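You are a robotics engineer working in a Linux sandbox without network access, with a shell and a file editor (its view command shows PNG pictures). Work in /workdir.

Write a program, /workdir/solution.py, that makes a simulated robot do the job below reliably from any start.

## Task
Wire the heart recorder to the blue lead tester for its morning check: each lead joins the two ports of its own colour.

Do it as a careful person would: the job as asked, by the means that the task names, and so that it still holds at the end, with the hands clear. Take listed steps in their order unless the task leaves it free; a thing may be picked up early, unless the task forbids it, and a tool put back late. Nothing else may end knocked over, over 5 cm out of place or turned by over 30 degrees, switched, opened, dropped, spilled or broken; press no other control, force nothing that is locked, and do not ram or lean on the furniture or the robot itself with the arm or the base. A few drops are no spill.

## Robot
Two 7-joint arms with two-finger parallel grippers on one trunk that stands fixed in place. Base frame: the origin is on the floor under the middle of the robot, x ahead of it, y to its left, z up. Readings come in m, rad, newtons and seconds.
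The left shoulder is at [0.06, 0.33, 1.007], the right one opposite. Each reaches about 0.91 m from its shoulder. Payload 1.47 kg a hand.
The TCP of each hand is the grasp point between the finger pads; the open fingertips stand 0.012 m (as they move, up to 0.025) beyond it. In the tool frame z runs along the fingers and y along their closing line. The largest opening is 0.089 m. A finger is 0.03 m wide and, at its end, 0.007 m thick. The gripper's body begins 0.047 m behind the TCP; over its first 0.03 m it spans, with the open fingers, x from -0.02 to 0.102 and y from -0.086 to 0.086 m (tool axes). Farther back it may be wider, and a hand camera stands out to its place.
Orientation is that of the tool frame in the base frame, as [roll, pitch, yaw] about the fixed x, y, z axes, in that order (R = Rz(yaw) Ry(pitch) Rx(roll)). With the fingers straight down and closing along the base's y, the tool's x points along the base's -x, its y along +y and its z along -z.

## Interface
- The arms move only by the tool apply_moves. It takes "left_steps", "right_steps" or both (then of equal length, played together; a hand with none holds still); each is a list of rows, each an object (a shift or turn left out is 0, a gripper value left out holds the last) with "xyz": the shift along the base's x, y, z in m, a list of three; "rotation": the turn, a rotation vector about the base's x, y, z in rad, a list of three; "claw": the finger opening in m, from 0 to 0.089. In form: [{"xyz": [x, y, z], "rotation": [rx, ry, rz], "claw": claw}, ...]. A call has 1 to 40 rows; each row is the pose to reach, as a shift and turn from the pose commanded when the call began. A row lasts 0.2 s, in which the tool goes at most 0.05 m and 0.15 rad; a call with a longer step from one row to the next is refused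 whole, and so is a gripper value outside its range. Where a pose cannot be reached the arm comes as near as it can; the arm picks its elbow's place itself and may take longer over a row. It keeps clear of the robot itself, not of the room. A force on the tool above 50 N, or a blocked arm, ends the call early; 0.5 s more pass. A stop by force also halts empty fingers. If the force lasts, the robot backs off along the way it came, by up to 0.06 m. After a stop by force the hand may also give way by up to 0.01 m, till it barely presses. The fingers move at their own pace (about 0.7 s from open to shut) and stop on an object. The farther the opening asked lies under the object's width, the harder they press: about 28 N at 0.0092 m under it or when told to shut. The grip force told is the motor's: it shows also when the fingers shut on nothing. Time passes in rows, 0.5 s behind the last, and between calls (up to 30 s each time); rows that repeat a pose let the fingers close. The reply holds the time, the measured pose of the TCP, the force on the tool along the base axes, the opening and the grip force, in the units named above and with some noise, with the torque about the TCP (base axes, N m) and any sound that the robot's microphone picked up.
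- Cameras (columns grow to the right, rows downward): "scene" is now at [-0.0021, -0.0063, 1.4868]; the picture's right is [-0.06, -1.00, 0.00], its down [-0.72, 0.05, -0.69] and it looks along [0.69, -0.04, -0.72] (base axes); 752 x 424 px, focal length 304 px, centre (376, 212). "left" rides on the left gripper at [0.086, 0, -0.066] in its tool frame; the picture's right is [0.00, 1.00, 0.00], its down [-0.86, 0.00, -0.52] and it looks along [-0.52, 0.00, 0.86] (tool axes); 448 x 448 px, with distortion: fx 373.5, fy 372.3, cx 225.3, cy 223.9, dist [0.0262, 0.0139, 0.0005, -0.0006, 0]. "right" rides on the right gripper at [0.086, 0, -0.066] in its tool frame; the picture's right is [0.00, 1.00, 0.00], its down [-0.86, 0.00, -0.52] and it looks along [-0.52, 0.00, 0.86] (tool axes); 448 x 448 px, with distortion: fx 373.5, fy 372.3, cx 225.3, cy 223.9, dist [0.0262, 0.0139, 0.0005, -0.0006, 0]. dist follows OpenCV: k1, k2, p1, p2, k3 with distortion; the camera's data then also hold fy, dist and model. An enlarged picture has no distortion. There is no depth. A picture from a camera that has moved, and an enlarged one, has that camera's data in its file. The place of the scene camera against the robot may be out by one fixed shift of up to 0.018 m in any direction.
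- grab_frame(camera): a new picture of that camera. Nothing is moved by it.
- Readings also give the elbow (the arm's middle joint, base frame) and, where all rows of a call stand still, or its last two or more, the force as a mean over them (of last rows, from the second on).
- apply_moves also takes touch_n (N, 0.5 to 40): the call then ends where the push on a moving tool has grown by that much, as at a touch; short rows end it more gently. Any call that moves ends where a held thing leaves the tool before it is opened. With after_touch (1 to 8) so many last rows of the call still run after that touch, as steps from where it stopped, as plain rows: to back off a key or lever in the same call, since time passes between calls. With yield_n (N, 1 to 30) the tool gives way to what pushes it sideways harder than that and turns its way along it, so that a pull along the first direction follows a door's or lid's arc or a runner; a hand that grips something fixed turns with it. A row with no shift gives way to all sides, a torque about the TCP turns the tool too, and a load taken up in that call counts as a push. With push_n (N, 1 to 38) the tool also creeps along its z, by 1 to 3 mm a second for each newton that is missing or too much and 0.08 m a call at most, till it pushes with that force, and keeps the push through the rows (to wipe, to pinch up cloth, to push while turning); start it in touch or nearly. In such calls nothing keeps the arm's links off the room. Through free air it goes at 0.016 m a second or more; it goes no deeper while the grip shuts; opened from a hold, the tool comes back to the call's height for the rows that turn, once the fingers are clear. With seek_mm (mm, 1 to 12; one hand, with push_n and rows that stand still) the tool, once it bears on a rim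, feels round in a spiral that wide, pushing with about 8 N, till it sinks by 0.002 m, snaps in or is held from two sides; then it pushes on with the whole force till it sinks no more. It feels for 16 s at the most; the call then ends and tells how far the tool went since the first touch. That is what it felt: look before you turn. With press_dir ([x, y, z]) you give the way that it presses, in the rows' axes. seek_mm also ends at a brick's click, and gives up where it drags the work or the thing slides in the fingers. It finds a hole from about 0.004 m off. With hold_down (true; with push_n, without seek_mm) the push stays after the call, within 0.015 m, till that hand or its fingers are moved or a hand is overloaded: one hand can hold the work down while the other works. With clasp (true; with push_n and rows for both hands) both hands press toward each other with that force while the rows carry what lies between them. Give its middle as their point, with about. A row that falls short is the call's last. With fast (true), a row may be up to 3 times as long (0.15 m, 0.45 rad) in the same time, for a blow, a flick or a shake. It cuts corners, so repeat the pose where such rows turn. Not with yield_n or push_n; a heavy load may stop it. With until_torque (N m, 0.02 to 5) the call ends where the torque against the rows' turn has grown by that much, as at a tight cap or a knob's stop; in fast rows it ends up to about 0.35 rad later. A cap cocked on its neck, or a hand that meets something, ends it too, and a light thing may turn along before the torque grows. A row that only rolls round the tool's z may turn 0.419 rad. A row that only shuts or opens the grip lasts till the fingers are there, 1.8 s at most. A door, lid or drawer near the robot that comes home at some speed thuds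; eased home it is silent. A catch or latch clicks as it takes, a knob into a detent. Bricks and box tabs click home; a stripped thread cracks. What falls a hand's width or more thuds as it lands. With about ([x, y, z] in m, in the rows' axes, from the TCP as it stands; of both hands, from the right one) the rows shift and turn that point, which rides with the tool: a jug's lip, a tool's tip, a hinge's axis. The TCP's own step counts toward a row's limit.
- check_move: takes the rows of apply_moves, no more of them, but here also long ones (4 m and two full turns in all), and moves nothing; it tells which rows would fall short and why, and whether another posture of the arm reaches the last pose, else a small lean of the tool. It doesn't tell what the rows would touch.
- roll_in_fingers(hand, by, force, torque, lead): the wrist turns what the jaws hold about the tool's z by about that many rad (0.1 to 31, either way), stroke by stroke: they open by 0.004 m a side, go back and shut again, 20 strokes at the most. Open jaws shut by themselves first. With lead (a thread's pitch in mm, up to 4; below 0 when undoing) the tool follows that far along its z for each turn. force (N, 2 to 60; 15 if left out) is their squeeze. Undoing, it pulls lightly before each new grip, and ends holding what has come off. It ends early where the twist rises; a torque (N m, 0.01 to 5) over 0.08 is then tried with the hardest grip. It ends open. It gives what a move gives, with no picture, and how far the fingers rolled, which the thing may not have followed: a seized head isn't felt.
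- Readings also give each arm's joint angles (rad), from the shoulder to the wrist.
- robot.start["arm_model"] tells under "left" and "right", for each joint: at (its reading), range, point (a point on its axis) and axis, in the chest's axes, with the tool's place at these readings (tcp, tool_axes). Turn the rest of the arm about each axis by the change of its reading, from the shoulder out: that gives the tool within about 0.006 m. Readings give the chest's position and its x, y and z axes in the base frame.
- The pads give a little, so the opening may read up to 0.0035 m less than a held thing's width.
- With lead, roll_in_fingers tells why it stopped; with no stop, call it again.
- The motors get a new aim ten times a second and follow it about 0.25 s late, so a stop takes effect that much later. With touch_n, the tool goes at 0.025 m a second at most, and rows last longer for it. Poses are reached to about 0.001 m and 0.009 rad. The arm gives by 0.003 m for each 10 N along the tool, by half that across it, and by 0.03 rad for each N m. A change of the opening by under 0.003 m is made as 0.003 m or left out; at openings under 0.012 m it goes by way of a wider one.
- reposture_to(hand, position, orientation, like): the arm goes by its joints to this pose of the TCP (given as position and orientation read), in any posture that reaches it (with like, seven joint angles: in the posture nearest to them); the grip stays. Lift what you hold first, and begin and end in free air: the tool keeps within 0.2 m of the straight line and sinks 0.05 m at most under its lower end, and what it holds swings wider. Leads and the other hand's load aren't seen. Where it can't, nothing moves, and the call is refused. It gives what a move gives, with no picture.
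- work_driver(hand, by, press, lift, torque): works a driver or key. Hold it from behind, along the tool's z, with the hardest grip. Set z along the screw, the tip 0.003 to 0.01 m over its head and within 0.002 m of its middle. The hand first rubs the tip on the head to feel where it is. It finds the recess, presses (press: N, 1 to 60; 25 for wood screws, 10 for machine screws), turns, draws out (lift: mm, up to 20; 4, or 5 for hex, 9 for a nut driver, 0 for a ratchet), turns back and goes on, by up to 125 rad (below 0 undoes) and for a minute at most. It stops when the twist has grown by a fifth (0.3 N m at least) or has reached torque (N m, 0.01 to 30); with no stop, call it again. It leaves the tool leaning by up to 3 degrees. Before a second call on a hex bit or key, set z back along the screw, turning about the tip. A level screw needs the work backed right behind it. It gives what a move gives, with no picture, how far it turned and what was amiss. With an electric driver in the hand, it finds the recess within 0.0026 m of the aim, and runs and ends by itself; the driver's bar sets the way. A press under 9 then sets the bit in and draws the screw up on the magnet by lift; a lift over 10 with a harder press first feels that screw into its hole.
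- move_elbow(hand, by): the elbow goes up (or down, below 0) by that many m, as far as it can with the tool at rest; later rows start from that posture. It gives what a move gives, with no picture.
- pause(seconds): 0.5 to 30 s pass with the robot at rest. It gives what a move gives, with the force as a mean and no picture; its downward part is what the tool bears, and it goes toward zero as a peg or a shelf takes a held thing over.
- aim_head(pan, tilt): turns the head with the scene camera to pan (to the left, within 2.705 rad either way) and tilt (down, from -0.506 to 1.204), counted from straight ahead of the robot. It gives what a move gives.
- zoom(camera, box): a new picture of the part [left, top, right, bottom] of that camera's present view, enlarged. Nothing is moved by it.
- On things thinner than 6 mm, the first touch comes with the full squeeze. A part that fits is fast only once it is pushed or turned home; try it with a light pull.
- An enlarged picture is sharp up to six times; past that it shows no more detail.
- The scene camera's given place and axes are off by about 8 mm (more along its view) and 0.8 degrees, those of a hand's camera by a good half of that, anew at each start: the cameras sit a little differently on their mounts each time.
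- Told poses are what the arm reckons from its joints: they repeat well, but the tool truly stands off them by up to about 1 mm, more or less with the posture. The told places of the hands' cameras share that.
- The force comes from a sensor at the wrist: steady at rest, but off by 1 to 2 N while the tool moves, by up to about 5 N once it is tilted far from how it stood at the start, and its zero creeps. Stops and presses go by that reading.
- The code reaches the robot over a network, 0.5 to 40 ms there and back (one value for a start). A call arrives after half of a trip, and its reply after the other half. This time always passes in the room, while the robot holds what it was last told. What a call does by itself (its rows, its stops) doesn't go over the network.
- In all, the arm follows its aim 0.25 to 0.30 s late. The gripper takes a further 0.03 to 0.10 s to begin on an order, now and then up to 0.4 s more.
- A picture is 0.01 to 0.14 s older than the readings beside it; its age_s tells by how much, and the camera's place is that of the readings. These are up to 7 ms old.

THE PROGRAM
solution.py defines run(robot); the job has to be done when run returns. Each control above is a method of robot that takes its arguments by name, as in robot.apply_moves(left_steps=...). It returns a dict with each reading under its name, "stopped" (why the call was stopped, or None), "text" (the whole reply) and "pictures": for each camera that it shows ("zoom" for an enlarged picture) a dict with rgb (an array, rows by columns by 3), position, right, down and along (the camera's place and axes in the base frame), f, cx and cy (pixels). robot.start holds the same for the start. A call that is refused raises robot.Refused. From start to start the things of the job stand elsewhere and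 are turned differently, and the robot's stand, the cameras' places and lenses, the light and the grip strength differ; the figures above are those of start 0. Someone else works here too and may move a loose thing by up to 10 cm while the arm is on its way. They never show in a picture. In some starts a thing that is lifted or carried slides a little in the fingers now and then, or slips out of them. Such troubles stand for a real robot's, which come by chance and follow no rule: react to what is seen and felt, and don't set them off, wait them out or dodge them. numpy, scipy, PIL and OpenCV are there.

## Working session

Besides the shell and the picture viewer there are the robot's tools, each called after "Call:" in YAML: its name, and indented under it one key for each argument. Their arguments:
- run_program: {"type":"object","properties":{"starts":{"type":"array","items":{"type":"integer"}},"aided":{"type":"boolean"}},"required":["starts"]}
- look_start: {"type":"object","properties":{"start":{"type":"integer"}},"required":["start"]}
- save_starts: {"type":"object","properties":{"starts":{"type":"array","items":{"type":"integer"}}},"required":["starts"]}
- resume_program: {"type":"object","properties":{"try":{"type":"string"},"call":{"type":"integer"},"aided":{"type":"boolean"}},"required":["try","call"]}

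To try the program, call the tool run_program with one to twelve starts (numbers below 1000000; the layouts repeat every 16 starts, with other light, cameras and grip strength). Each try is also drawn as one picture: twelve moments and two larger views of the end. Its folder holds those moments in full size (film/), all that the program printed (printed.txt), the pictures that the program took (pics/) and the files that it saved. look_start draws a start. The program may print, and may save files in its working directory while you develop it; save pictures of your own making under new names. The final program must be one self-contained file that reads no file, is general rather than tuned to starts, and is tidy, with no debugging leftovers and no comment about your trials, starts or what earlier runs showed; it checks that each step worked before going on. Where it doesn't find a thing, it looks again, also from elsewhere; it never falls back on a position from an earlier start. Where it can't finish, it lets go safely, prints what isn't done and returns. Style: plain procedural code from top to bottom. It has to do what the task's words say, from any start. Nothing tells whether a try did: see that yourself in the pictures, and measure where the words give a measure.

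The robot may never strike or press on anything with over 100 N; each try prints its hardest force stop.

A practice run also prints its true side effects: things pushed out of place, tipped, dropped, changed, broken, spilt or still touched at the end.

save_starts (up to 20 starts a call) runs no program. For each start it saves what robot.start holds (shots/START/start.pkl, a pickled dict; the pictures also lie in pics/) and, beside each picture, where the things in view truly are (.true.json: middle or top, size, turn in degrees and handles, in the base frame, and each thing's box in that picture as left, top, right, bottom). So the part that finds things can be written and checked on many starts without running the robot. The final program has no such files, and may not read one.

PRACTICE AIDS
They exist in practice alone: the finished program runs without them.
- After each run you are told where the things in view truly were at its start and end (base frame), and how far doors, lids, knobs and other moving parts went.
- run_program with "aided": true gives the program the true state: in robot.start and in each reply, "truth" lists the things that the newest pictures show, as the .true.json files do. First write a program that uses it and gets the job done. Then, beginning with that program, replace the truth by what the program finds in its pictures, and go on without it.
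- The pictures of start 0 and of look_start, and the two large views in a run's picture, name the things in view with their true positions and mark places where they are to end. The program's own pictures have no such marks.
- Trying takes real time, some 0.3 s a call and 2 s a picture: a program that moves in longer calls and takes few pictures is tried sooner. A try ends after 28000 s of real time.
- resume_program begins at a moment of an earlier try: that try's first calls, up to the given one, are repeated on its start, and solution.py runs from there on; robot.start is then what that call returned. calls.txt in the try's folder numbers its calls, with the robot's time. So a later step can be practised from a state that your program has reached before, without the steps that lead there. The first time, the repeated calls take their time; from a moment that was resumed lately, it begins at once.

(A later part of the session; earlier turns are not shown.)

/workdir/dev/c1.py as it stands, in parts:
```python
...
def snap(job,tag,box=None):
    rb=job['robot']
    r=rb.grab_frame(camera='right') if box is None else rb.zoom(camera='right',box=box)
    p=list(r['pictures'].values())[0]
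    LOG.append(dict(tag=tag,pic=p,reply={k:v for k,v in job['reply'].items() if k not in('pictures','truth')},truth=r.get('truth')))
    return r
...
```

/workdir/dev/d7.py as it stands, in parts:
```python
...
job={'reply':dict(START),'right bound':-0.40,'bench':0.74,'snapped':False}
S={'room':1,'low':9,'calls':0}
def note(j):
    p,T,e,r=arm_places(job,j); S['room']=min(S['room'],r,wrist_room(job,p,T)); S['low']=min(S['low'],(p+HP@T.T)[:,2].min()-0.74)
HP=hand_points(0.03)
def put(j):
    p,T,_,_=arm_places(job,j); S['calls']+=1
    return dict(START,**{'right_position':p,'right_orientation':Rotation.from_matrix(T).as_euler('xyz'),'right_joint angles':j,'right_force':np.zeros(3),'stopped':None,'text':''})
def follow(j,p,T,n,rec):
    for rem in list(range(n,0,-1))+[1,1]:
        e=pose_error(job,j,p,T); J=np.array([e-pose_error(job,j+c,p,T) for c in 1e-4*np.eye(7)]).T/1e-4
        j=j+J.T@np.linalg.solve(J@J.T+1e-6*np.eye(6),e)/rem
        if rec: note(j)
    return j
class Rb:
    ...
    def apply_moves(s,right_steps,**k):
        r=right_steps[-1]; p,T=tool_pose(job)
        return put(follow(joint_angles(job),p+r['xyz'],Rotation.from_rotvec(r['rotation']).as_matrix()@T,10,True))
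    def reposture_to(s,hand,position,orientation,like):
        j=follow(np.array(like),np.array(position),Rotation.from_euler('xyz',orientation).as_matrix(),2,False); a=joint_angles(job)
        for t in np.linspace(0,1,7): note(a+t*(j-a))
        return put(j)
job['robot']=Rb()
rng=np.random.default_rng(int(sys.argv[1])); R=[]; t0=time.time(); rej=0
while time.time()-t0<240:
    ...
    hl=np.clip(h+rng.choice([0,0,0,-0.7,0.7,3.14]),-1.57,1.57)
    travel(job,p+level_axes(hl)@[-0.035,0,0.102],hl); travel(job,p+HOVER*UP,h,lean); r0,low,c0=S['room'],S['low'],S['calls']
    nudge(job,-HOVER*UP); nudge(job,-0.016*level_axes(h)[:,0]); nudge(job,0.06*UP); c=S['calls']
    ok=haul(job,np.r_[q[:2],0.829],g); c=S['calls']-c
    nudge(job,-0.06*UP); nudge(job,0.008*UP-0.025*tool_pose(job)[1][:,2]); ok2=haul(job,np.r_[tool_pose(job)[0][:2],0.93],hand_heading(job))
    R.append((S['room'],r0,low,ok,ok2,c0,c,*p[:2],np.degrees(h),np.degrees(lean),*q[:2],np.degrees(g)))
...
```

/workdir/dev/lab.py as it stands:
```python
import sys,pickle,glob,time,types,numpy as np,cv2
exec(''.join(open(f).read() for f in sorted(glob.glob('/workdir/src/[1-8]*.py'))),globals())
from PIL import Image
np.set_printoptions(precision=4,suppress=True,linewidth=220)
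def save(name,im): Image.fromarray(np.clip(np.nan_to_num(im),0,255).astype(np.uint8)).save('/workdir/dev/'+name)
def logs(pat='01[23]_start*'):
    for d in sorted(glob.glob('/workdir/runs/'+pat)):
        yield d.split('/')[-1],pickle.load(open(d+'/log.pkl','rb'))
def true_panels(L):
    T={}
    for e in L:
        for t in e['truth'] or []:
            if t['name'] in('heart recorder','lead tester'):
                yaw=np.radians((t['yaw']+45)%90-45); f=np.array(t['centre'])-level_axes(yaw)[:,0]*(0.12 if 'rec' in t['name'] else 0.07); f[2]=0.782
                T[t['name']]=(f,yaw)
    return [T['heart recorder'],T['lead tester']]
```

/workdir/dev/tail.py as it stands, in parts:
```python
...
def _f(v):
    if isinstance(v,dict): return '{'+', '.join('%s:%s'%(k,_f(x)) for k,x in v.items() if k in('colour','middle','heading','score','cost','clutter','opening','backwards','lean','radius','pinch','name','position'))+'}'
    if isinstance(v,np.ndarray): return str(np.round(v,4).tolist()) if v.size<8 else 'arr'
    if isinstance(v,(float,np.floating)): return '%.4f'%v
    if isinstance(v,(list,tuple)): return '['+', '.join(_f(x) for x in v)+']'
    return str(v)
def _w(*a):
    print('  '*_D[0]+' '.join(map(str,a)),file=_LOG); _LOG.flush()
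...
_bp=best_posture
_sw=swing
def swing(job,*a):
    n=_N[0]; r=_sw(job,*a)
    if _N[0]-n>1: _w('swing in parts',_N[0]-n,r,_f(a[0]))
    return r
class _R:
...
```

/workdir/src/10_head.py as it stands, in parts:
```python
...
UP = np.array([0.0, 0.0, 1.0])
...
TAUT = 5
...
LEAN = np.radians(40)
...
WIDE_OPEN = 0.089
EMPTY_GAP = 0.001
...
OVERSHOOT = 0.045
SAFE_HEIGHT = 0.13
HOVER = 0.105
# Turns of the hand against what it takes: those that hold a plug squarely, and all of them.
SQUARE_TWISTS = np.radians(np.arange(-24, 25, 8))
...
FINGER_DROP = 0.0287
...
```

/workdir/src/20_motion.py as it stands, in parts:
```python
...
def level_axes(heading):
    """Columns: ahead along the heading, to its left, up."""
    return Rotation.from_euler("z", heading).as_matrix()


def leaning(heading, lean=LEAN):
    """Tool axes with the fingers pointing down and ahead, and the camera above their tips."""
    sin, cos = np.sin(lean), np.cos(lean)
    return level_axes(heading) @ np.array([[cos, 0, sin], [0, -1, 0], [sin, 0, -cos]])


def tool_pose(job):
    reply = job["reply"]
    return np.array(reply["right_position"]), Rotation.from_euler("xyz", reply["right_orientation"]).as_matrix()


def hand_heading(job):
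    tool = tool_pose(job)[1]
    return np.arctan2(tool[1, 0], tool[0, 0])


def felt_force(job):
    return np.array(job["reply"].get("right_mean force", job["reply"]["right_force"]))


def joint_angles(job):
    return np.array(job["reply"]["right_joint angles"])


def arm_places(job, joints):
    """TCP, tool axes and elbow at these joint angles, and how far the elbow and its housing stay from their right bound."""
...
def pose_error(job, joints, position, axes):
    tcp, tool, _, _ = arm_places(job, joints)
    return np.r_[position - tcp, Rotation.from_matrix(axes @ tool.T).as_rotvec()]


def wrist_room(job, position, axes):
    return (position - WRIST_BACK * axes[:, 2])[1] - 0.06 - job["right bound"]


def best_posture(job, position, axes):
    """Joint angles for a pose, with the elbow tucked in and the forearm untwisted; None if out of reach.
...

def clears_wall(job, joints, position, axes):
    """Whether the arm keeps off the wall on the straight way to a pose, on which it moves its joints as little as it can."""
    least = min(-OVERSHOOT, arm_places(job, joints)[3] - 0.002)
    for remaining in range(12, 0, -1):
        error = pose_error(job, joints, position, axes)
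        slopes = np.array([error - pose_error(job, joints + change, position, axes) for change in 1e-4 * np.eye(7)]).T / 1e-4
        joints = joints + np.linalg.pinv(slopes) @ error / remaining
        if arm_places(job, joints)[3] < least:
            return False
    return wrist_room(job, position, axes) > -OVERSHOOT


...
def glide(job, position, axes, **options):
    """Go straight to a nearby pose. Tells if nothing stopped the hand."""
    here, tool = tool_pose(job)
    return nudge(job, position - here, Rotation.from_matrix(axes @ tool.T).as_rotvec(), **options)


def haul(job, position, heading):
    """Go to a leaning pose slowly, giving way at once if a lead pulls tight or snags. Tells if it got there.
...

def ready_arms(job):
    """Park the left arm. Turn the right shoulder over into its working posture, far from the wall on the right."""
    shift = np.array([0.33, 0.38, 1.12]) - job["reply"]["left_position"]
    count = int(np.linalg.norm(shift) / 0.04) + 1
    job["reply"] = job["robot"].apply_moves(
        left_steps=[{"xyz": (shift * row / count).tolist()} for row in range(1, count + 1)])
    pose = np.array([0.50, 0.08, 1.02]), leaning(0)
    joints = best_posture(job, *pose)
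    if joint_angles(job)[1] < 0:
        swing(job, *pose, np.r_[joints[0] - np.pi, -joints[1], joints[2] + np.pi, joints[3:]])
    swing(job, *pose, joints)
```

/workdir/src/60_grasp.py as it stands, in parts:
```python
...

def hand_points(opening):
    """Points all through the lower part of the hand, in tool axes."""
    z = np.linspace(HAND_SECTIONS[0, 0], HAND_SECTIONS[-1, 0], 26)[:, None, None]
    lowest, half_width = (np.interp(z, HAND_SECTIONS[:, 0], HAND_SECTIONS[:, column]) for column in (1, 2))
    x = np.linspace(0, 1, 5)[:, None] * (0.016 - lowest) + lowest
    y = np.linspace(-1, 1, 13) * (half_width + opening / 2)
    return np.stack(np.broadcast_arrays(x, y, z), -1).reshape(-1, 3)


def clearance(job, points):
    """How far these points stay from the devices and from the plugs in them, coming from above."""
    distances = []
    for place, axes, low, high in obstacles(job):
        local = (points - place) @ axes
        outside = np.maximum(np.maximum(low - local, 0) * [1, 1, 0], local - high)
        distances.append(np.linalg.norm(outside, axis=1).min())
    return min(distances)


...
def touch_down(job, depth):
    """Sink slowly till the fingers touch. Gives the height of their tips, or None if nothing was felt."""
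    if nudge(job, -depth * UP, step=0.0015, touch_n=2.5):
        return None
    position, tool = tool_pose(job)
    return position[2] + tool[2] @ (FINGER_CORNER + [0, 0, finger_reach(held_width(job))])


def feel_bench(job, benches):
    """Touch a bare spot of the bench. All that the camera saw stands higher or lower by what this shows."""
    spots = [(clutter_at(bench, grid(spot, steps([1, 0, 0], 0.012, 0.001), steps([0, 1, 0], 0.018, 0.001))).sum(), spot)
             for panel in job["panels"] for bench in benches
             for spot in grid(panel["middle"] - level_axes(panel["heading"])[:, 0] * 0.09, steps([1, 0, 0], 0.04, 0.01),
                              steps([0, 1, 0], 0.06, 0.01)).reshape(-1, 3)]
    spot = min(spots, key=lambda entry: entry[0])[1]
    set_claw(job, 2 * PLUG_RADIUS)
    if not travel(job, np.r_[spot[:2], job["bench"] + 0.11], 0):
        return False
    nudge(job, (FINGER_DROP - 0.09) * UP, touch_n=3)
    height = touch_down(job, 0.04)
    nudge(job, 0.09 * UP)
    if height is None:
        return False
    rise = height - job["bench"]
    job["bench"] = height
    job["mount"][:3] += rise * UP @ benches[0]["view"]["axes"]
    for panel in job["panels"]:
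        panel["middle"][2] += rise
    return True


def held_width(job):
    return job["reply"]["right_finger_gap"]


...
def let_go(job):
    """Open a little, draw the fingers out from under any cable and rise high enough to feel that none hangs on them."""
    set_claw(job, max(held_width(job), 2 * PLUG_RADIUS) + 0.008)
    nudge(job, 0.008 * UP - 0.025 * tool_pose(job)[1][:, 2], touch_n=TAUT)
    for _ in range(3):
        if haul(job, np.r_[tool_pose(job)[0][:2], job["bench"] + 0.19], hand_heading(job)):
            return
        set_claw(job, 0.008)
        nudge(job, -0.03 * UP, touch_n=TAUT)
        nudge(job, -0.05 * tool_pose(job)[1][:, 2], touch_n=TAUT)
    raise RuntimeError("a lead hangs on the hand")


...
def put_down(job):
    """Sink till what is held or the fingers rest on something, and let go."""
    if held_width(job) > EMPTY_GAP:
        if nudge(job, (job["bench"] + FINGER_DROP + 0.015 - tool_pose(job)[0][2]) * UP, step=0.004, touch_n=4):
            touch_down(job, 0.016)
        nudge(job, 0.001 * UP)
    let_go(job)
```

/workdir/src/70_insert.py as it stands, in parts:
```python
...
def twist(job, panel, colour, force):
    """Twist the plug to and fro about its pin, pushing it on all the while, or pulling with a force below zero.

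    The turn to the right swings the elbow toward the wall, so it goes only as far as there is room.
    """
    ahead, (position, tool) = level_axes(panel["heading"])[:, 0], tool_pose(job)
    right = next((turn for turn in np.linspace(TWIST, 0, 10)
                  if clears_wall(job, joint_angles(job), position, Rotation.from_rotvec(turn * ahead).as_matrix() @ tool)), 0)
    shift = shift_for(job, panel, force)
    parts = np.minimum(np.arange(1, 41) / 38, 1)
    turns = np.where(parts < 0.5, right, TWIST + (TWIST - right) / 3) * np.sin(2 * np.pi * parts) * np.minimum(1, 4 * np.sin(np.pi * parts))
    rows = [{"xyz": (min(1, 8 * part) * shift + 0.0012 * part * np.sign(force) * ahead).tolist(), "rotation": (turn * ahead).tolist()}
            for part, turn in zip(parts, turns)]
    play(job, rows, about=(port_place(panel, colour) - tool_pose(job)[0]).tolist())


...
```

```bash
cd /workdir; python3 - <<'EOF'
p='/workdir/src/20_motion.py'; s=open(p).read()
a=s.index('def clears_wall(')
s=s[:a]+'''def follow(job, joints, position, axes):
    """Joint angles after a straight move to a pose, which turns the joints as little as it can; None if it nears the wall."""
    least = min(-OVERSHOOT, arm_places(job, joints)[3] - 0.002)
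    for remaining in range(12, 0, -1):
        error = pose_error(job, joints, position, axes)
        slopes = np.array([error - pose_error(job, joints + change, position, axes) for change in 1e-4 * np.eye(7)]).T / 1e-4
        joints = joints + np.linalg.pinv(slopes) @ error / remaining
        if arm_places(job, joints)[3] < least:
            return None
    return joints if wrist_room(job, position, axes) > -OVERSHOOT else None


def off_wall(job, position, axes):
    """This place, or one a little to its left, that a straight move takes the hand to with the arm clear of the wall; or None."""
    places = (position + [0, left, 0] for left in (0, 0.04, 0.08, 0.12))
    return next((place for place in places if follow(job, joint_angles(job), place, axes) is not None), None)


def in_reach(job, position, heading, lean=LEAN):
    return best_posture(job, position, leaning(heading, lean)) is not None


def can_sink_to(job, position, heading, lean=LEAN):
    """Whether the hand can hover over a leaning pose and sink to it."""
    axes = leaning(heading, lean)
    joints = best_posture(job, position + HOVER * UP, axes)
    return joints is not None and in_reach(job, position, heading, lean) and follow(job, joints, position, axes) is not None


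def play(job, rows, **options):
    """Move the right hand through these rows, listening for a snap. Tells if nothing stopped it."""
    job["reply"] = job["robot"].apply_moves(right_steps=rows, **options)
    job["snapped"] |= "snap" in job["reply"]["text"]
    return not job["reply"]["stopped"]


def nudge(job, shift, turn=(0, 0, 0), step=0.03, rest=0, claw=None, **options):
    """Shift and turn the tool along a straight line, in rows no longer than `step`."""
    count = int(np.clip(np.ceil(max(np.linalg.norm(shift) / step, np.linalg.norm(turn) / 0.12)), 1, 40 - rest))
    rows = []
    for part in np.minimum(np.arange(1, count + rest + 1) / count, 1):
        rows.append({"xyz": (part * np.array(shift)).tolist(), "rotation": (part * np.array(turn)).tolist()})
        if claw is not None:
            rows[-1]["claw"] = min(float(claw), WIDE_OPEN)
    return play(job, rows, **options)


def glide(job, position, axes, **options):
    """Go straight to a nearby pose. Tells if nothing stopped the hand."""
    here, tool = tool_pose(job)
    return nudge(job, position - here, Rotation.from_matrix(axes @ tool.T).as_rotvec(), **options)


def set_claw(job, opening):
    nudge(job, (0, 0, 0), claw=opening)


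def swing(job, position, axes, joints):
    """Go to a pose in free air by the joints. Tells if it went."""
    try:
        job["reply"] = job["robot"].reposture_to(
            hand="right", position=position.tolist(), like=joints.tolist(),
            orientation=Rotation.from_matrix(axes).as_euler("xyz").tolist())
    except job["robot"].Refused:
        return False
    return not job["reply"]["stopped"]


def swing_way(job, joints):
    """The places of the arm along a swing to these joint angles."""
    return [arm_places(job, angles) for angles in np.linspace(joint_angles(job), joints, 9)]


def waypoints(job, position, heading, length, lean=LEAN):
    """Evenly spaced leaning poses from here to there, the last of them included."""
    here, start = tool_pose(job)[0], hand_heading(job)
    count = int(np.ceil(max(np.linalg.norm(position - here), 0.2 * abs(heading - start), 0.001) / length))
    return [(here + part * (position - here), leaning(start + part * (heading - start), lean))
            for part in np.arange(1, count + 1) / count]


def haul(job, position, heading):
    """Go to a leaning pose slowly, giving way at once if a lead pulls tight or snags. Tells if it got there.

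    The elbow is tucked in again as it drifts, where that hardly moves the hand.
    """
    slack = felt_force(job)
    for _ in range(12):
        before, (goal, axes), *rest = tool_pose(job)[0], *waypoints(job, position, heading, 0.1)
        place = off_wall(job, goal, axes)
        if place is None:
            return False
        if not glide(job, place, axes, touch_n=TAUT) or np.linalg.norm(felt_force(job) - slack) > TAUT + 2:
            back = before - tool_pose(job)[0]
            nudge(job, back * min(1, 0.02 / (np.linalg.norm(back) + 1e-6)), touch_n=TAUT)
            return False
        joints = best_posture(job, place, axes)
        if (joints is not None and np.abs(joints - joint_angles(job)).max() > 0.15
                and all(np.linalg.norm((tcp - place) * [1, 1, 0.7]) < 0.025 for tcp, _, _, _ in swing_way(job, joints))):
            swing(job, place, axes, joints)
        if not rest and np.allclose(place, position):
            return True
    return False


def hop(job, position, axes):
    """Swing the free hand to a pose. Where it would sag down to the devices, swing higher up and come straight down. Tells if it went."""
    joints = best_posture(job, position, axes)
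    if joints is None:
        return False
    if min((tcp + hand_points(WIDE_OPEN) @ tool.T)[:, 2].min() for tcp, tool, _, _ in swing_way(job, joints)) > job["bench"] + 0.095:
        return swing(job, position, axes, joints)
    here, high = tool_pose(job)[0], np.r_[position[:2], max(position[2], job["bench"] + SWING_HEIGHT)]
    joints = follow(job, joints, high, axes)
    return (joints is not None and haul(job, np.r_[here[:2], max(here[2], job["bench"] + SWING_HEIGHT)], hand_heading(job))
            and swing(job, high, axes, joints) and glide(job, position, axes, touch_n=4))


def travel(job, position, heading, lean=LEAN):
    """Go to a leaning pose with a free hand, in hops that keep near the straight line. Tells if it got there."""
    went = in_reach(job, position, heading, lean)
    for pose in waypoints(job, position, heading, 0.2, lean) if went else []:
        went = hop(job, *pose)
        if not went and job["reply"]["stopped"]:
            break
    return went


'''+s[s.index('def ready_arms('):]
# move hand_points ahead, to the arm's section
q='/workdir/src/60_grasp.py'; g=open(q).read()
hp=g[g.index('def hand_points('):g.index('def clearance(')]; g=g.replace(hp,'')
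s=s.replace('def joint_angles(',hp+'def joint_angles(')
open(p,'w').write(s)
g=g.replace('''    if not travel(job, np.r_[spot[:2], job["bench"] + 0.11], 0):
        return False
    nudge(job, (FINGER_DROP - 0.09) * UP, touch_n=3)
    height = touch_down(job, 0.04)
    nudge(job, 0.09 * UP)
''','''    if not travel(job, np.r_[spot[:2], job["bench"] + FINGER_DROP + HOVER], 0):
        return False
    nudge(job, (0.02 - HOVER) * UP, touch_n=3)
    height = touch_down(job, 0.04)
    nudge(job, HOVER * UP)
''')
g=g.replace('np.r_[tool_pose(job)[0][:2], job["bench"] + 0.19]','np.r_[tool_pose(job)[0][:2], job["bench"] + SWING_HEIGHT]')
g=g.replace('''    if held_width(job) > EMPTY_GAP:
        if nudge(job, (job["bench"] + FINGER_DROP + 0.015 - tool_pose(job)[0][2]) * UP, step=0.004, touch_n=4):
''','''    here, tool = tool_pose(job)
    place = off_wall(job, np.r_[here[:2], job["bench"] + FINGER_DROP], tool)
    if held_width(job) > EMPTY_GAP and place is not None:
        if glide(job, place + 0.015 * UP, tool, step=0.004, touch_n=4):
''')
open(q,'w').write(g)
p='/workdir/src/10_head.py'; s=open(p).read()
s=s.replace('''SAFE_HEIGHT = 0.13
HOVER = 0.105
''','''# Heights of the TCP over the bench that clear the devices, going straight and swinging, and its height over a grasp.
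SAFE_HEIGHT = 0.13
SWING_HEIGHT = 0.19
HOVER = 0.105
''')
open(p,'w').write(s)
p='/workdir/src/70_insert.py'; s=open(p).read()
s=s.replace("if clears_wall(job, joint_angles(job), position, Rotation.from_rotvec(turn * ahead).as_matrix() @ tool)), 0)","if follow(job, joint_angles(job), position, Rotation.from_rotvec(turn * ahead).as_matrix() @ tool) is not None), 0)")
open(p,'w').write(s)
p='/workdir/dev/tail.py'; s=open(p).read()
s=s.replace('''_sw=swing
def swing(job,*a):
    n=_N[0]; r=_sw(job,*a)
    if _N[0]-n>1: _w('swing in parts',_N[0]-n,r,_f(a[0]))
''','''_hop=hop
def hop(job,*a):
    n=_N[0]; r=_hop(job,*a)
    if _N[0]-n>1: _w('!! high hop',_N[0]-n,r,_f(a[0]))
''')
open(p,'w').write(s)
p='/workdir/dev/d7.py'; s=open(p).read()
s=s.replace('def follow(j','def fol(j').replace('put(follow(','put(fol(').replace('j=follow(','j=fol(')
s=s.replace("for t in np.linspace(0,1,7): note(a+t*(j-a))","for t in np.linspace(0,1,9): note(a+t*(j-a),min(tool_pose(job)[0][2],position[2])-0.05)")
s=s.replace("def note(j):\n    p,T,e,r=arm_places(job,j);","def note(j,floor=0):\n    p,T,e,r=arm_places(job,j); p[2]=max(p[2],floor);")
s=s.replace("travel(job,p+level_axes(hl)@[-0.035,0,0.102],hl); travel(job,p+HOVER*UP,h,lean);","travel(job,p+level_axes(hl)@[-0.035,0,0.102],hl)\n    if not travel(job,p+HOVER*UP,h,lean): print('no hover',p,h,hl,lean); continue\n   ")
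s=s.replace("nudge(job,-0.06*UP); nudge(job,0.008","here,tool=tool_pose(job); pl=off_wall(job,np.r_[here[:2],0.769],tool)\n    if pl is not None: glide(job,pl,tool)\n    nudge(job,0.008")
open(p,'w').write(s)
EOF
./build.sh; cd dev; python3 d7.py 0 > o1.txt & python3 d7.py 1 > o2.txt; wait; cat o1.txt o2.txt
```

```text
1324 solution.py
no hover [ 0.5651 -0.2135  0.769 ] -0.3302075511824807 0.36979244881751927 0.6981317007977318
no hover [ 0.5809 -0.2982  0.769 ] -0.023149802120391083 -0.723149802120391 0.6981317007977318
no hover [ 0.5743 -0.1696  0.769 ] 0.3254582257281373 1.0254582257281373 0.6981317007977318
371 rejected 33 haul ok 0.9649595687331537 rise ok 0.9919137466307277 calls 4.078167115902965 5.250673854447439
[[ -0.396  -0.005   0.102   1.      1.      5.      3.      0.672  -0.114  39.594  40.      0.549   0.085 -33.596]
 [ -0.299  -0.01    0.101   1.      0.      5.      5.      0.623  -0.047  56.268  40.      0.607  -0.057 -64.756]
 [ -0.283  -0.013   0.097   1.      1.      5.      7.      0.658  -0.084  68.791  40.      0.585  -0.112 -87.97 ]
 [ -0.241  -0.015   0.098   0.      0.      4.     12.      0.623  -0.125  89.148  40.      0.638  -0.118 -80.778]
 [ -0.21    0.036   0.102   0.      1.      7.     12.      0.644   0.072  11.149  60.      0.623   0.118 -30.934]
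 [ -0.145  -0.016   0.105   1.      1.      2.      4.      0.65   -0.21   19.914  40.      0.659  -0.013 -31.255]
 [ -0.052  -0.011   0.102   1.      1.      5.      4.      0.603  -0.057  41.616  40.      0.541  -0.031   1.282]
 [ -0.05   -0.002   0.099   1.      1.      5.      5.      0.717  -0.002  16.664  40.      0.581  -0.032  51.219]]
[[  0.091   0.134   0.096   1.      1.      3.      2.      0.575  -0.115 -38.911  40.      0.548  -0.191 -65.125]
 [ -0.004  -0.002   0.096   1.      1.      3.      8.      0.524  -0.01  111.695  60.      0.589  -0.017 -34.885]
 [ -0.022  -0.003   0.096   1.      1.      3.      4.      0.584   0.012  66.443  40.      0.576   0.11   17.887]
 [  0.036   0.036   0.096   1.      1.      3.      3.      0.6    -0.252 -51.08   40.      0.601  -0.107 -28.179]
 [  0.046   0.046   0.096   1.      1.      4.      4.      0.548  -0.395 -68.223  40.      0.652  -0.343 -82.559]
 [ -0.04   -0.024   0.096   1.      1.      8.     14.      0.587  -0.176 -24.7    40.      0.628  -0.109  71.993]]
[[  -0.299   -0.01     0.101    1.       0.       5.       5.       0.623   -0.047   56.268   40.       0.607   -0.057  -64.756]
 [  -0.241   -0.015    0.098    0.       0.       4.      12.       0.623   -0.125   89.148   40.       0.638   -0.118  -80.778]
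 [  -0.21     0.036    0.102    0.       1.       7.      12.       0.644    0.072   11.149   60.       0.623    0.118  -30.934]
 [  -0.046    0.091    0.102    0.       1.       5.       4.       0.577   -0.203  -16.038   40.       0.615   -0.119   68.363]
 [  -0.045    0.036    0.102    0.       1.       2.       4.       0.521   -0.145  -11.714   40.       0.552   -0.019   68.505]
 [  -0.044   -0.003    0.102    0.       1.       3.      17.       0.614    0.022   27.62    40.       0.636   -0.194   34.023]
 [  -0.041    0.133    0.102    0.       1.       3.      12.       0.615   -0.108 -105.252   40.       0.573   -0.291  -79.782]
 [  -0.039   -0.003    0.102    0.       1.       3.      12.       0.673   -0.199 -103.587   40.       0.522   -0.335  -92.891]
 [  -0.038   -0.031    0.102    0.       1.       7.      13.       0.594   -0.079    5.776   60.       0.646   -0.167   26.549]
 [  -0.037   -0.003    0.105    1.       0.       2.       7.       0.578   -0.253  -82.306   40.       0.529   -0.291   11.076]
 [  -0.033   -0.002    0.105    0.       1.       2.      13.       0.601   -0.13   107.641   40.       0.612    0.005  -68.827]
 [  -0.031    0.108    0.102    0.       1.       5.      16.       0.658   -0.174  -58.806   60.       0.553   -0.043   51.127]]
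no hover [ 0.6053 -0.1945  0.769 ] 0.2893200923737944 1.57 0.6981317007977318
378 rejected 31 haul ok 0.9841269841269841 rise ok 1.0 calls 4.021164021164021 5.478835978835979
[[ -0.487  -0.002   0.105   1.      1.      2.      6.      0.549  -0.13   99.812  40.      0.584   0.093 -39.479]
 [ -0.479  -0.023   0.102   1.      1.      7.      4.      0.534  -0.066  -4.011  60.      0.607  -0.089 -92.984]
 [ -0.134  -0.003   0.105   1.      1.      2.      6.      0.717  -0.204  47.591  40.      0.593  -0.106 -84.708]
 [ -0.101  -0.003   0.101   1.      1.      3.      6.      0.614  -0.067  84.599  40.      0.615  -0.198 -67.847]
 [ -0.075  -0.003   0.102   1.      1.      6.      1.      0.635   0.039 -53.356  40.      0.635  -0.002 -72.699]
 [ -0.059  -0.008   0.101   1.      1.      5.     10.      0.632  -0.027  38.149  60.      0.559   0.016 -88.589]
 [ -0.052  -0.024   0.102   1.      1.      5.      3.      0.577  -0.093  32.707  40.      0.561   0.021 -45.195]
 [ -0.048  -0.003   0.102   0.      1.      3.     15.      0.644  -0.066 -14.796  40.      0.659  -0.156  30.676]]
[[ -0.035  -0.035   0.096   1.      1.     11.      3.      0.688  -0.097 -53.447  40.      0.55   -0.07  -96.151]
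 [ -0.006  -0.006   0.096   1.      1.      3.      4.      0.662  -0.055  81.442  40.      0.537  -0.08  -14.978]
 [ -0.032   0.014   0.096   1.      1.      5.      2.      0.545   0.131  43.842  60.      0.57    0.094  60.866]
 [  0.036   0.036   0.096   1.      1.      3.      2.      0.571  -0.062 -47.462  40.      0.589  -0.22  -66.897]
 [ -0.023  -0.003   0.096   1.      1.      3.      4.      0.616  -0.03   99.343  60.      0.523  -0.119  35.842]
 [ -0.025  -0.025   0.096   1.      1.     10.      2.      0.587  -0.09  -83.185  40.      0.625  -0.032 -37.756]]
[[  -0.048   -0.003    0.102    0.       1.       3.      15.       0.644   -0.066  -14.796   40.       0.659   -0.156   30.676]
 [  -0.044    0.036    0.102    0.       1.       3.      15.       0.693   -0.247  -40.613   40.       0.555   -0.093   52.341]
 [  -0.04     0.134    0.1      0.       1.       2.      15.       0.647    0.084  -25.796   60.       0.632   -0.123   35.573]
 [  -0.038    0.036    0.102    0.       1.       3.       3.       0.676   -0.228 -108.46    40.       0.53    -0.2      0.008]
 [  -0.034   -0.017    0.105    0.       1.       3.      13.       0.623   -0.167   16.484   40.       0.593   -0.085   41.871]
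 [  -0.034    0.111    0.102    0.       1.       3.      13.       0.701   -0.235  -36.011   60.       0.639   -0.2     20.334]]
```

```bash
cd /workdir/dev; python3 - <<'EOF'
s=open('d7.py').read()
a=s.index("rng=np.random")
open('rb.py','w').write(s[:a])
open('d7.py','w').write('from rb import *\n'+s[a:])
EOF
cat > d8.py <<'EOF'
from rb import *
import rb
_put=rb.put
def put(j):
    p,T,e,r=arm_places(job,j); b=best_posture(job,p,T); print('   ',sys._getframe(1).f_code.co_name[:5],p.round(3),round(np.degrees(np.arctan2(T[1,0],T[0,0]))),j.round(2),'room %.3f min %.3f'%(r,S['room']),None if b is None else b.round(2)); return _put(j)
rb.put=put
for c in ([0.672,-0.114,39.594,40,0.549,0.085,-33.596],[0.623,-0.047,56.268,40,0.607,-0.057,-64.756],[0.549,-0.13,99.812,40,0.584,0.093,-39.479],[0.534,-0.066,-4.011,60,0.607,-0.089,-92.984],[0.644,0.072,11.149,60,0.623,0.118,-30.934],[0.65,-0.21,19.914,40,0.659,-0.013,-31.255]):
    print(c); p=np.r_[c[:2],0.769]; h=np.radians(c[2]); S['room']=1
    job['reply']=put(best_posture(job,p+HOVER*UP,leaning(h,np.radians(c[3]))))
    nudge(job,-HOVER*UP); nudge(job,-0.016*level_axes(h)[:,0]); nudge(job,0.06*UP); print(haul(job,np.r_[c[4:6],0.829],np.radians(c[6])))
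    here,tool=tool_pose(job); pl=off_wall(job,np.r_[here[:2],0.769],tool)
    if pl is not None: glide(job,pl,tool)
EOF
python3 d8.py
```

```text
[0.672, -0.114, 39.594, 40, 0.549, 0.085, -33.596]
    <modu [ 0.672 -0.114  0.874] 40 [ 0.19  0.45  0.2   1.96  1.02  0.16 -1.32] room -0.004 min 1.000 [ 0.19  0.45  0.2   1.96  1.02  0.16 -1.32]
    apply [ 0.672 -0.114  0.769] 40 [-0.08  0.77  0.57  1.82  1.39 -0.09 -1.89] room -0.029 min -0.029 [-0.12  0.79  0.62  1.84  1.28 -0.12 -1.81]
    apply [ 0.66  -0.124  0.769] 40 [-0.23  0.82  0.75  1.83  1.52 -0.19 -2.11] room -0.052 min -0.052 None
    apply [ 0.66  -0.124  0.829] 40 [ 0.02  0.54  0.41  1.97  1.22  0.05 -1.6 ] room -0.020 min -0.052 [ 0.08  0.53  0.33  1.96  1.28  0.08 -1.63]
    apply [ 0.623 -0.054  0.829] 15 [ 0.2   0.67  0.58  1.85  1.48 -0.53 -1.39] room 0.050 min -0.052 [ 0.87  0.53 -0.41  2.17  0.   -0.19  0.32]
    apply [0.586 0.015 0.829] -9 [ 0.52  0.96  0.58  1.36  1.74 -1.02 -1.29] room 0.156 min -0.052 [ 1.19  0.59 -0.59  1.95 -0.77  0.31  1.61]
    apply [0.519 0.001 0.823] -34 [ 0.65  1.24  0.71  0.95  1.76 -1.54 -1.09] room 0.213 min -0.052 [ 1.12  0.57 -0.3   1.83 -0.72  0.93  1.99]
True
    apply [0.519 0.001 0.769] -34 [ 0.68  1.35  0.69  0.91  1.73 -1.48 -1.04] room 0.216 min -0.052 [ 0.93  0.67 -0.09  1.8  -0.88  0.93  2.13]
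[0.623, -0.047, 56.268, 40, 0.607, -0.057, -64.756]
    <modu [ 0.623 -0.047  0.874] 56 [ 0.13  0.42  0.35  2.    0.99  0.26 -1.49] room -0.003 min 1.000 [ 0.13  0.42  0.35  2.    0.99  0.26 -1.49]
    apply [ 0.623 -0.047  0.769] 56 [-0.01  0.71  0.55  1.91  1.26  0.06 -1.9 ] room -0.011 min -0.011 [ 0.01  0.71  0.53  1.9   1.28  0.07 -1.91]
    apply [ 0.614 -0.06   0.769] 56 [-0.07  0.7   0.6   1.95  1.31  0.05 -1.97] room -0.023 min -0.023 [-0.08  0.7   0.61  1.95  1.28  0.04 -1.96]
    apply [ 0.614 -0.06   0.829] 56 [ 0.02  0.5   0.47  2.02  1.14  0.17 -1.7 ] room -0.014 min -0.023 [ 0.11  0.49  0.36  2.01  1.22  0.22 -1.74]
    apply [ 0.613 -0.06   0.829] 32 [-0.18  0.72  0.92  1.97  1.35 -0.45 -1.68] room -0.015 min -0.023 [ 0.21  0.48  0.21  2.22 -0.09 -0.24 -0.09]
    apply [ 0.611 -0.059  0.829] 8 [ 0.02  0.84  0.89  1.83  1.38 -0.83 -1.34] room 0.038 min -0.023 [ 1.12  0.57 -0.64  2.2   0.02 -0.16  0.51]
    apply [ 0.61  -0.058  0.829] -16 [ 0.24  1.    0.82  1.48  1.55 -1.15 -1.2 ] room 0.101 min -0.023 [ 1.22  0.6  -0.74  2.03 -0.65  0.25  1.55]
    apply [ 0.608 -0.058  0.829] -41 [ 0.51  1.31  0.77  0.75  1.67 -1.46 -1.26] room 0.178 min -0.023 [ 1.05  0.64 -0.48  1.79 -0.63  0.73  1.85]
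    apply [ 0.641 -0.058  0.849] -66 [-27.33   5.54   2.78   1.55  -0.72 -11.59 -29.25] room 0.153 min -0.067 [ 0.9   0.73 -0.31  1.54 -0.76  0.99  2.19]
True
    apply [ 0.641 -0.058  0.769] -66 [-27.34   5.39   2.78   1.52  -0.73 -11.69 -29.15] room 0.175 min -0.067 [ 0.78  0.87 -0.15  1.51 -0.91  0.96  2.35]
[0.549, -0.13, 99.812, 40, 0.584, 0.093, -39.479]
    <modu [ 0.549 -0.13   0.874] 100 [ 0.47  0.37 -0.37  1.96  0.95  1.12 -2.19] room -0.002 min 1.000 [ 0.47  0.37 -0.37  1.96  0.95  1.12 -2.19]
    apply [ 0.549 -0.13   0.769] 100 [ 0.43  0.59 -0.31  1.95  1.11  1.02 -2.39] room 0.019 min 0.000 [ 0.3   0.57 -0.15  1.96  1.04  0.96 -2.35]
    apply [ 0.552 -0.146  0.769] 100 [ 0.41  0.59 -0.32  1.95  1.1   1.04 -2.4 ] room 0.014 min 0.000 [ 0.31  0.58 -0.21  1.95  1.04  0.99 -2.38]
    apply [ 0.552 -0.146  0.829] 100 [ 0.43  0.46 -0.36  1.96  1.01  1.1  -2.29] room 0.003 min 0.000 [ 0.39  0.45 -0.31  1.97  0.99  1.08 -2.28]
    apply [ 0.558 -0.098  0.829] 72 [ 0.59  0.35 -0.3   2.16  1.35  0.66 -2.06] room 0.020 min 0.000 [ 0.33  0.33 -0.02  2.17  1.28  0.58 -2.04]
    repos [ 0.558 -0.098  0.829] 72 [ 0.33  0.33 -0.02  2.17  1.28  0.58 -2.04] room -0.003 min -0.003 [ 0.33  0.33 -0.02  2.17  1.28  0.58 -2.04]
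    apply [ 0.565 -0.05   0.829] 44 [ 0.5   0.38  0.09  2.1   1.82  0.1  -1.98] room 0.045 min -0.003 [ 0.28  0.47 -0.04  2.17 -1.23 -0.36  0.81]
    apply [ 0.571 -0.003  0.829] 16 [ 1.04  0.62 -0.33  1.74  2.48 -0.24 -2.  ] room 0.154 min -0.003 [ 1.2   0.54 -0.61  2.23  0.02 -0.19  0.46]
    apply [0.578 0.045 0.829] -12 [ 1.06  1.04 -0.33  1.05  2.67 -0.82 -1.73] room 0.227 min -0.003 [ 1.12  0.6  -0.44  1.86 -0.82  0.45  1.7 ]
    apply [0.51  0.041 0.808] -41 [ 0.88  1.2   0.19  0.77  2.36 -1.29 -1.22] room 0.229 min -0.003 [ 1.08  0.59 -0.26  1.81 -0.6   0.81  2.  ]
    apply [0.136 0.273 0.52 ] -164 [-12.22 -10.51   0.91  20.22  20.3    6.95 -24.26] room 0.105 min -0.483 None
    apply [0.203 0.201 0.582] -144 [-11.39 -10.86  -0.05  19.22  19.21   7.97 -21.54] room 0.270 min -0.483 None
    apply [0.272 0.163 0.636] -123 [-11.46 -10.98   0.09  19.28  18.84   8.1  -21.85] room 0.273 min -0.483 None
    apply [0.346 0.14  0.685] -102 [-11.45 -11.08  -0.06  19.33  18.73   8.14 -22.25] room 0.275 min -0.483 None
    apply [0.426 0.124 0.733] -81 [-11.45 -11.31  -0.11  19.63  18.54   7.95 -22.61] room 0.272 min -0.483 None
    apply [0.505 0.109 0.781] -60 [-11.5  -11.52  -0.14  19.92  18.35   7.68 -22.92] room 0.245 min -0.483 [ 0.7   1.13  0.59  1.03 -1.09  1.64  2.4 ]
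    apply [0.584 0.093 0.829] -39 [-11.59 -11.69  -0.14  20.12  18.18   7.39 -23.22] room 0.201 min -0.483 [ 0.73  0.89  0.25  1.25 -0.97  1.24  2.02]
True
    apply [0.584 0.093 0.769] -39 [-11.59 -11.58  -0.15  20.11  18.16   7.31 -23.16] room 0.213 min -0.483 [ 0.68  1.01  0.33  1.22 -1.08  1.22  2.11]
[0.534, -0.066, -4.011, 60, 0.607, -0.089, -92.984]
    <modu [ 0.534 -0.066  0.874] -4 [ 1.1   0.54 -0.18  2.27  1.23 -0.82 -0.33] room 0.168 min 1.000 [ 1.1   0.54 -0.18  2.27  1.23 -0.82 -0.33]
    apply [ 0.534 -0.066  0.769] -4 [ 1.05  0.86 -0.14  2.21  1.04 -0.91 -0.02] room 0.216 min 0.173 [ 0.68  0.88  0.24  2.17  1.   -1.13 -0.22]
    apply [ 0.518 -0.065  0.769] -4 [ 1.07  0.84 -0.13  2.24  1.06 -0.94 -0.  ] room 0.221 min 0.173 [ 0.68  0.88  0.28  2.2   1.01 -1.17 -0.21]
    apply [ 0.518 -0.065  0.829] -4 [ 1.1   0.66 -0.14  2.3   1.15 -0.88 -0.16] room 0.193 min 0.173 [ 0.87  0.66  0.1   2.28  1.14 -1.   -0.25]
    apply [ 0.54  -0.071  0.829] -26 [ 0.82  0.74  0.05  1.64  2.12 -0.87 -1.09] room 0.163 min 0.163 [ 1.51  0.53 -0.92  2.19 -0.63  0.39  1.75]
    apply [ 0.563 -0.077  0.829] -48 [ 0.74  1.05  0.09  1.06  2.3  -1.23 -1.13] room 0.175 min 0.163 [ 1.19  0.58 -0.58  1.91 -0.57  0.8   1.96]
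    apply [ 0.526 -0.213  0.846] -83 [ 0.37  1.12  0.46  1.13  2.09 -1.67 -0.66] room 0.098 min 0.071 [ 1.15  0.61 -0.68  1.88 -0.43  1.2   2.2 ]
    apply [-0.181 -0.137  0.564] 151 [ 1.41  2.68 -0.74 -0.52  1.58 -4.02 -0.56] room 0.099 min 0.067 None
False
    apply [-0.181 -0.137  0.769] 151 [ 1.23  2.86 -0.62 -1.17  1.81 -3.9   0.11] room 0.038 min 0.037 [ 2.61  1.37 -0.84  1.84  1.22  2.54 -1.64]
[0.644, 0.072, 11.149, 60, 0.623, 0.118, -30.934]
    <modu [0.644 0.072 0.874] 11 [ 0.7   0.85  0.25  1.6   1.17 -0.74 -0.87] room 0.163 min 1.000 [ 0.7   0.85  0.25  1.6   1.17 -0.74 -0.87]
    apply [0.644 0.072 0.769] 11 [ 0.69  1.1   0.24  1.54  0.94 -0.82 -0.64] room 0.176 min 0.165 [ 0.59  1.14  0.39  1.51  0.91 -0.89 -0.73]
    apply [0.628 0.069 0.769] 11 [ 0.68  1.08  0.26  1.61  0.91 -0.86 -0.6 ] room 0.175 min 0.165 [ 0.6   1.11  0.38  1.59  0.89 -0.92 -0.68]
    apply [0.628 0.069 0.829] 11 [ 0.68  0.92  0.27  1.67  1.03 -0.82 -0.7 ] room 0.167 min 0.165 [ 0.66  0.93  0.31  1.66  1.02 -0.83 -0.72]
    apply [0.494 0.036 0.974] -14 [ 1.2   1.59  0.53 -0.48  1.67 -1.59 -2.12] room 0.292 min 0.165 [ 2.11  0.57 -1.31  2.05 -0.56  0.7   1.62]
    apply [0.537 0.064 0.926] -20 [ 0.95  1.38  0.68  0.06  1.8  -1.52 -1.84] room 0.270 min 0.165 [ 1.51  0.5  -0.75  1.82 -0.48  0.72  1.54]
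    apply [ 0.371 -0.211  1.095] -123 [-4.85 -0.63  2.11  4.76  3.16 -4.57  2.5 ] room -0.177 min -0.177 None
    apply [ 0.422 -0.145  1.042] -104 [-4.96  0.81  1.97  5.43  3.27 -4.04  2.05] room 0.214 min -0.177 [ 1.58  0.33 -1.01  1.65 -0.21  1.82  2.34]
    apply [ 0.472 -0.079  0.989] -86 [-4.99  0.95  2.07  5.51  3.29 -4.25  1.92] room 0.238 min -0.177 [ 1.38  0.47 -0.74  1.57 -0.26  1.62  2.18]
    apply [ 0.522 -0.014  0.935] -68 [-5.03  1.09  2.15  5.6   3.3  -4.48  1.77] room 0.258 min -0.177 [ 1.1   0.58 -0.34  1.46 -0.45  1.44  2.1 ]
    apply [0.573 0.052 0.882] -49 [-5.1   1.24  2.21  5.73  3.31 -4.71  1.61] room 0.273 min -0.177 [ 0.83  0.75  0.05  1.31 -0.76  1.31  2.02]
    apply [0.623 0.118 0.829] -31 [-5.22  1.42  2.26  5.94  3.32 -4.92  1.44] room 0.278 min -0.177 [ 0.7   1.    0.28  1.09 -1.03  1.18  1.86]
True
    apply [0.623 0.118 0.769] -31 [-5.23  1.52  2.27  5.96  3.32 -4.98  1.49] room 0.282 min -0.177 [ 0.67  1.11  0.33  1.06 -1.13  1.15  1.94]
[0.65, -0.21, 19.914, 40, 0.659, -0.013, -31.255]
    <modu [ 0.65  -0.21   0.874] 20 [ 0.17  0.34  0.16  2.12  1.28 -0.02 -1.34] room -0.016 min 1.000 [ 0.18  0.34  0.15  2.12  1.28 -0.02 -1.33]
    apply [ 0.65  -0.21   0.769] 20 [ 0.32  0.61 -0.05  1.89  2.27  0.08 -2.3 ] room 0.014 min -0.026 [ 0.3   0.67 -0.3   2.14 -0.78 -0.47  0.62]
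    apply [ 0.635 -0.215  0.769] 20 [ 0.35  0.57 -0.09  1.96  2.32  0.11 -2.35] room 0.015 min -0.026 [ 0.31  0.64 -0.31  2.21 -0.73 -0.5   0.56]
    apply [ 0.635 -0.215  0.829] 20 [ 0.16  0.43  0.16  2.01  2.01 -0.03 -2.09] room -0.014 min -0.026 [ 0.4   0.51 -0.47  2.14 -1.19 -0.44  1.02]
    apply [ 0.643 -0.148  0.829] 3 [ 0.73  0.62 -0.29  1.73  2.48 -0.23 -2.05] room 0.089 min -0.026 [ 0.87  0.53 -0.54  2.22  0.02 -0.2   0.41]
    apply [ 0.651 -0.08   0.829] -14 [ 0.84  0.91 -0.32  1.26  2.61 -0.62 -1.82] room 0.156 min -0.026 [ 1.1   0.66 -0.72  1.96 -0.51  0.18  1.34]
    apply [ 0.638 -0.284  1.02 ] 36 [ 0.54  1.86  3.29  0.68 -1.85 -1.65 -2.22] room 0.156 min -0.026 None
True
    apply [ 0.041 -0.576  0.972] -75 [ 11.07  14.84  -3.05  28.25  -1.48  -9.03 -11.14] room -0.247 min -0.247 None
```

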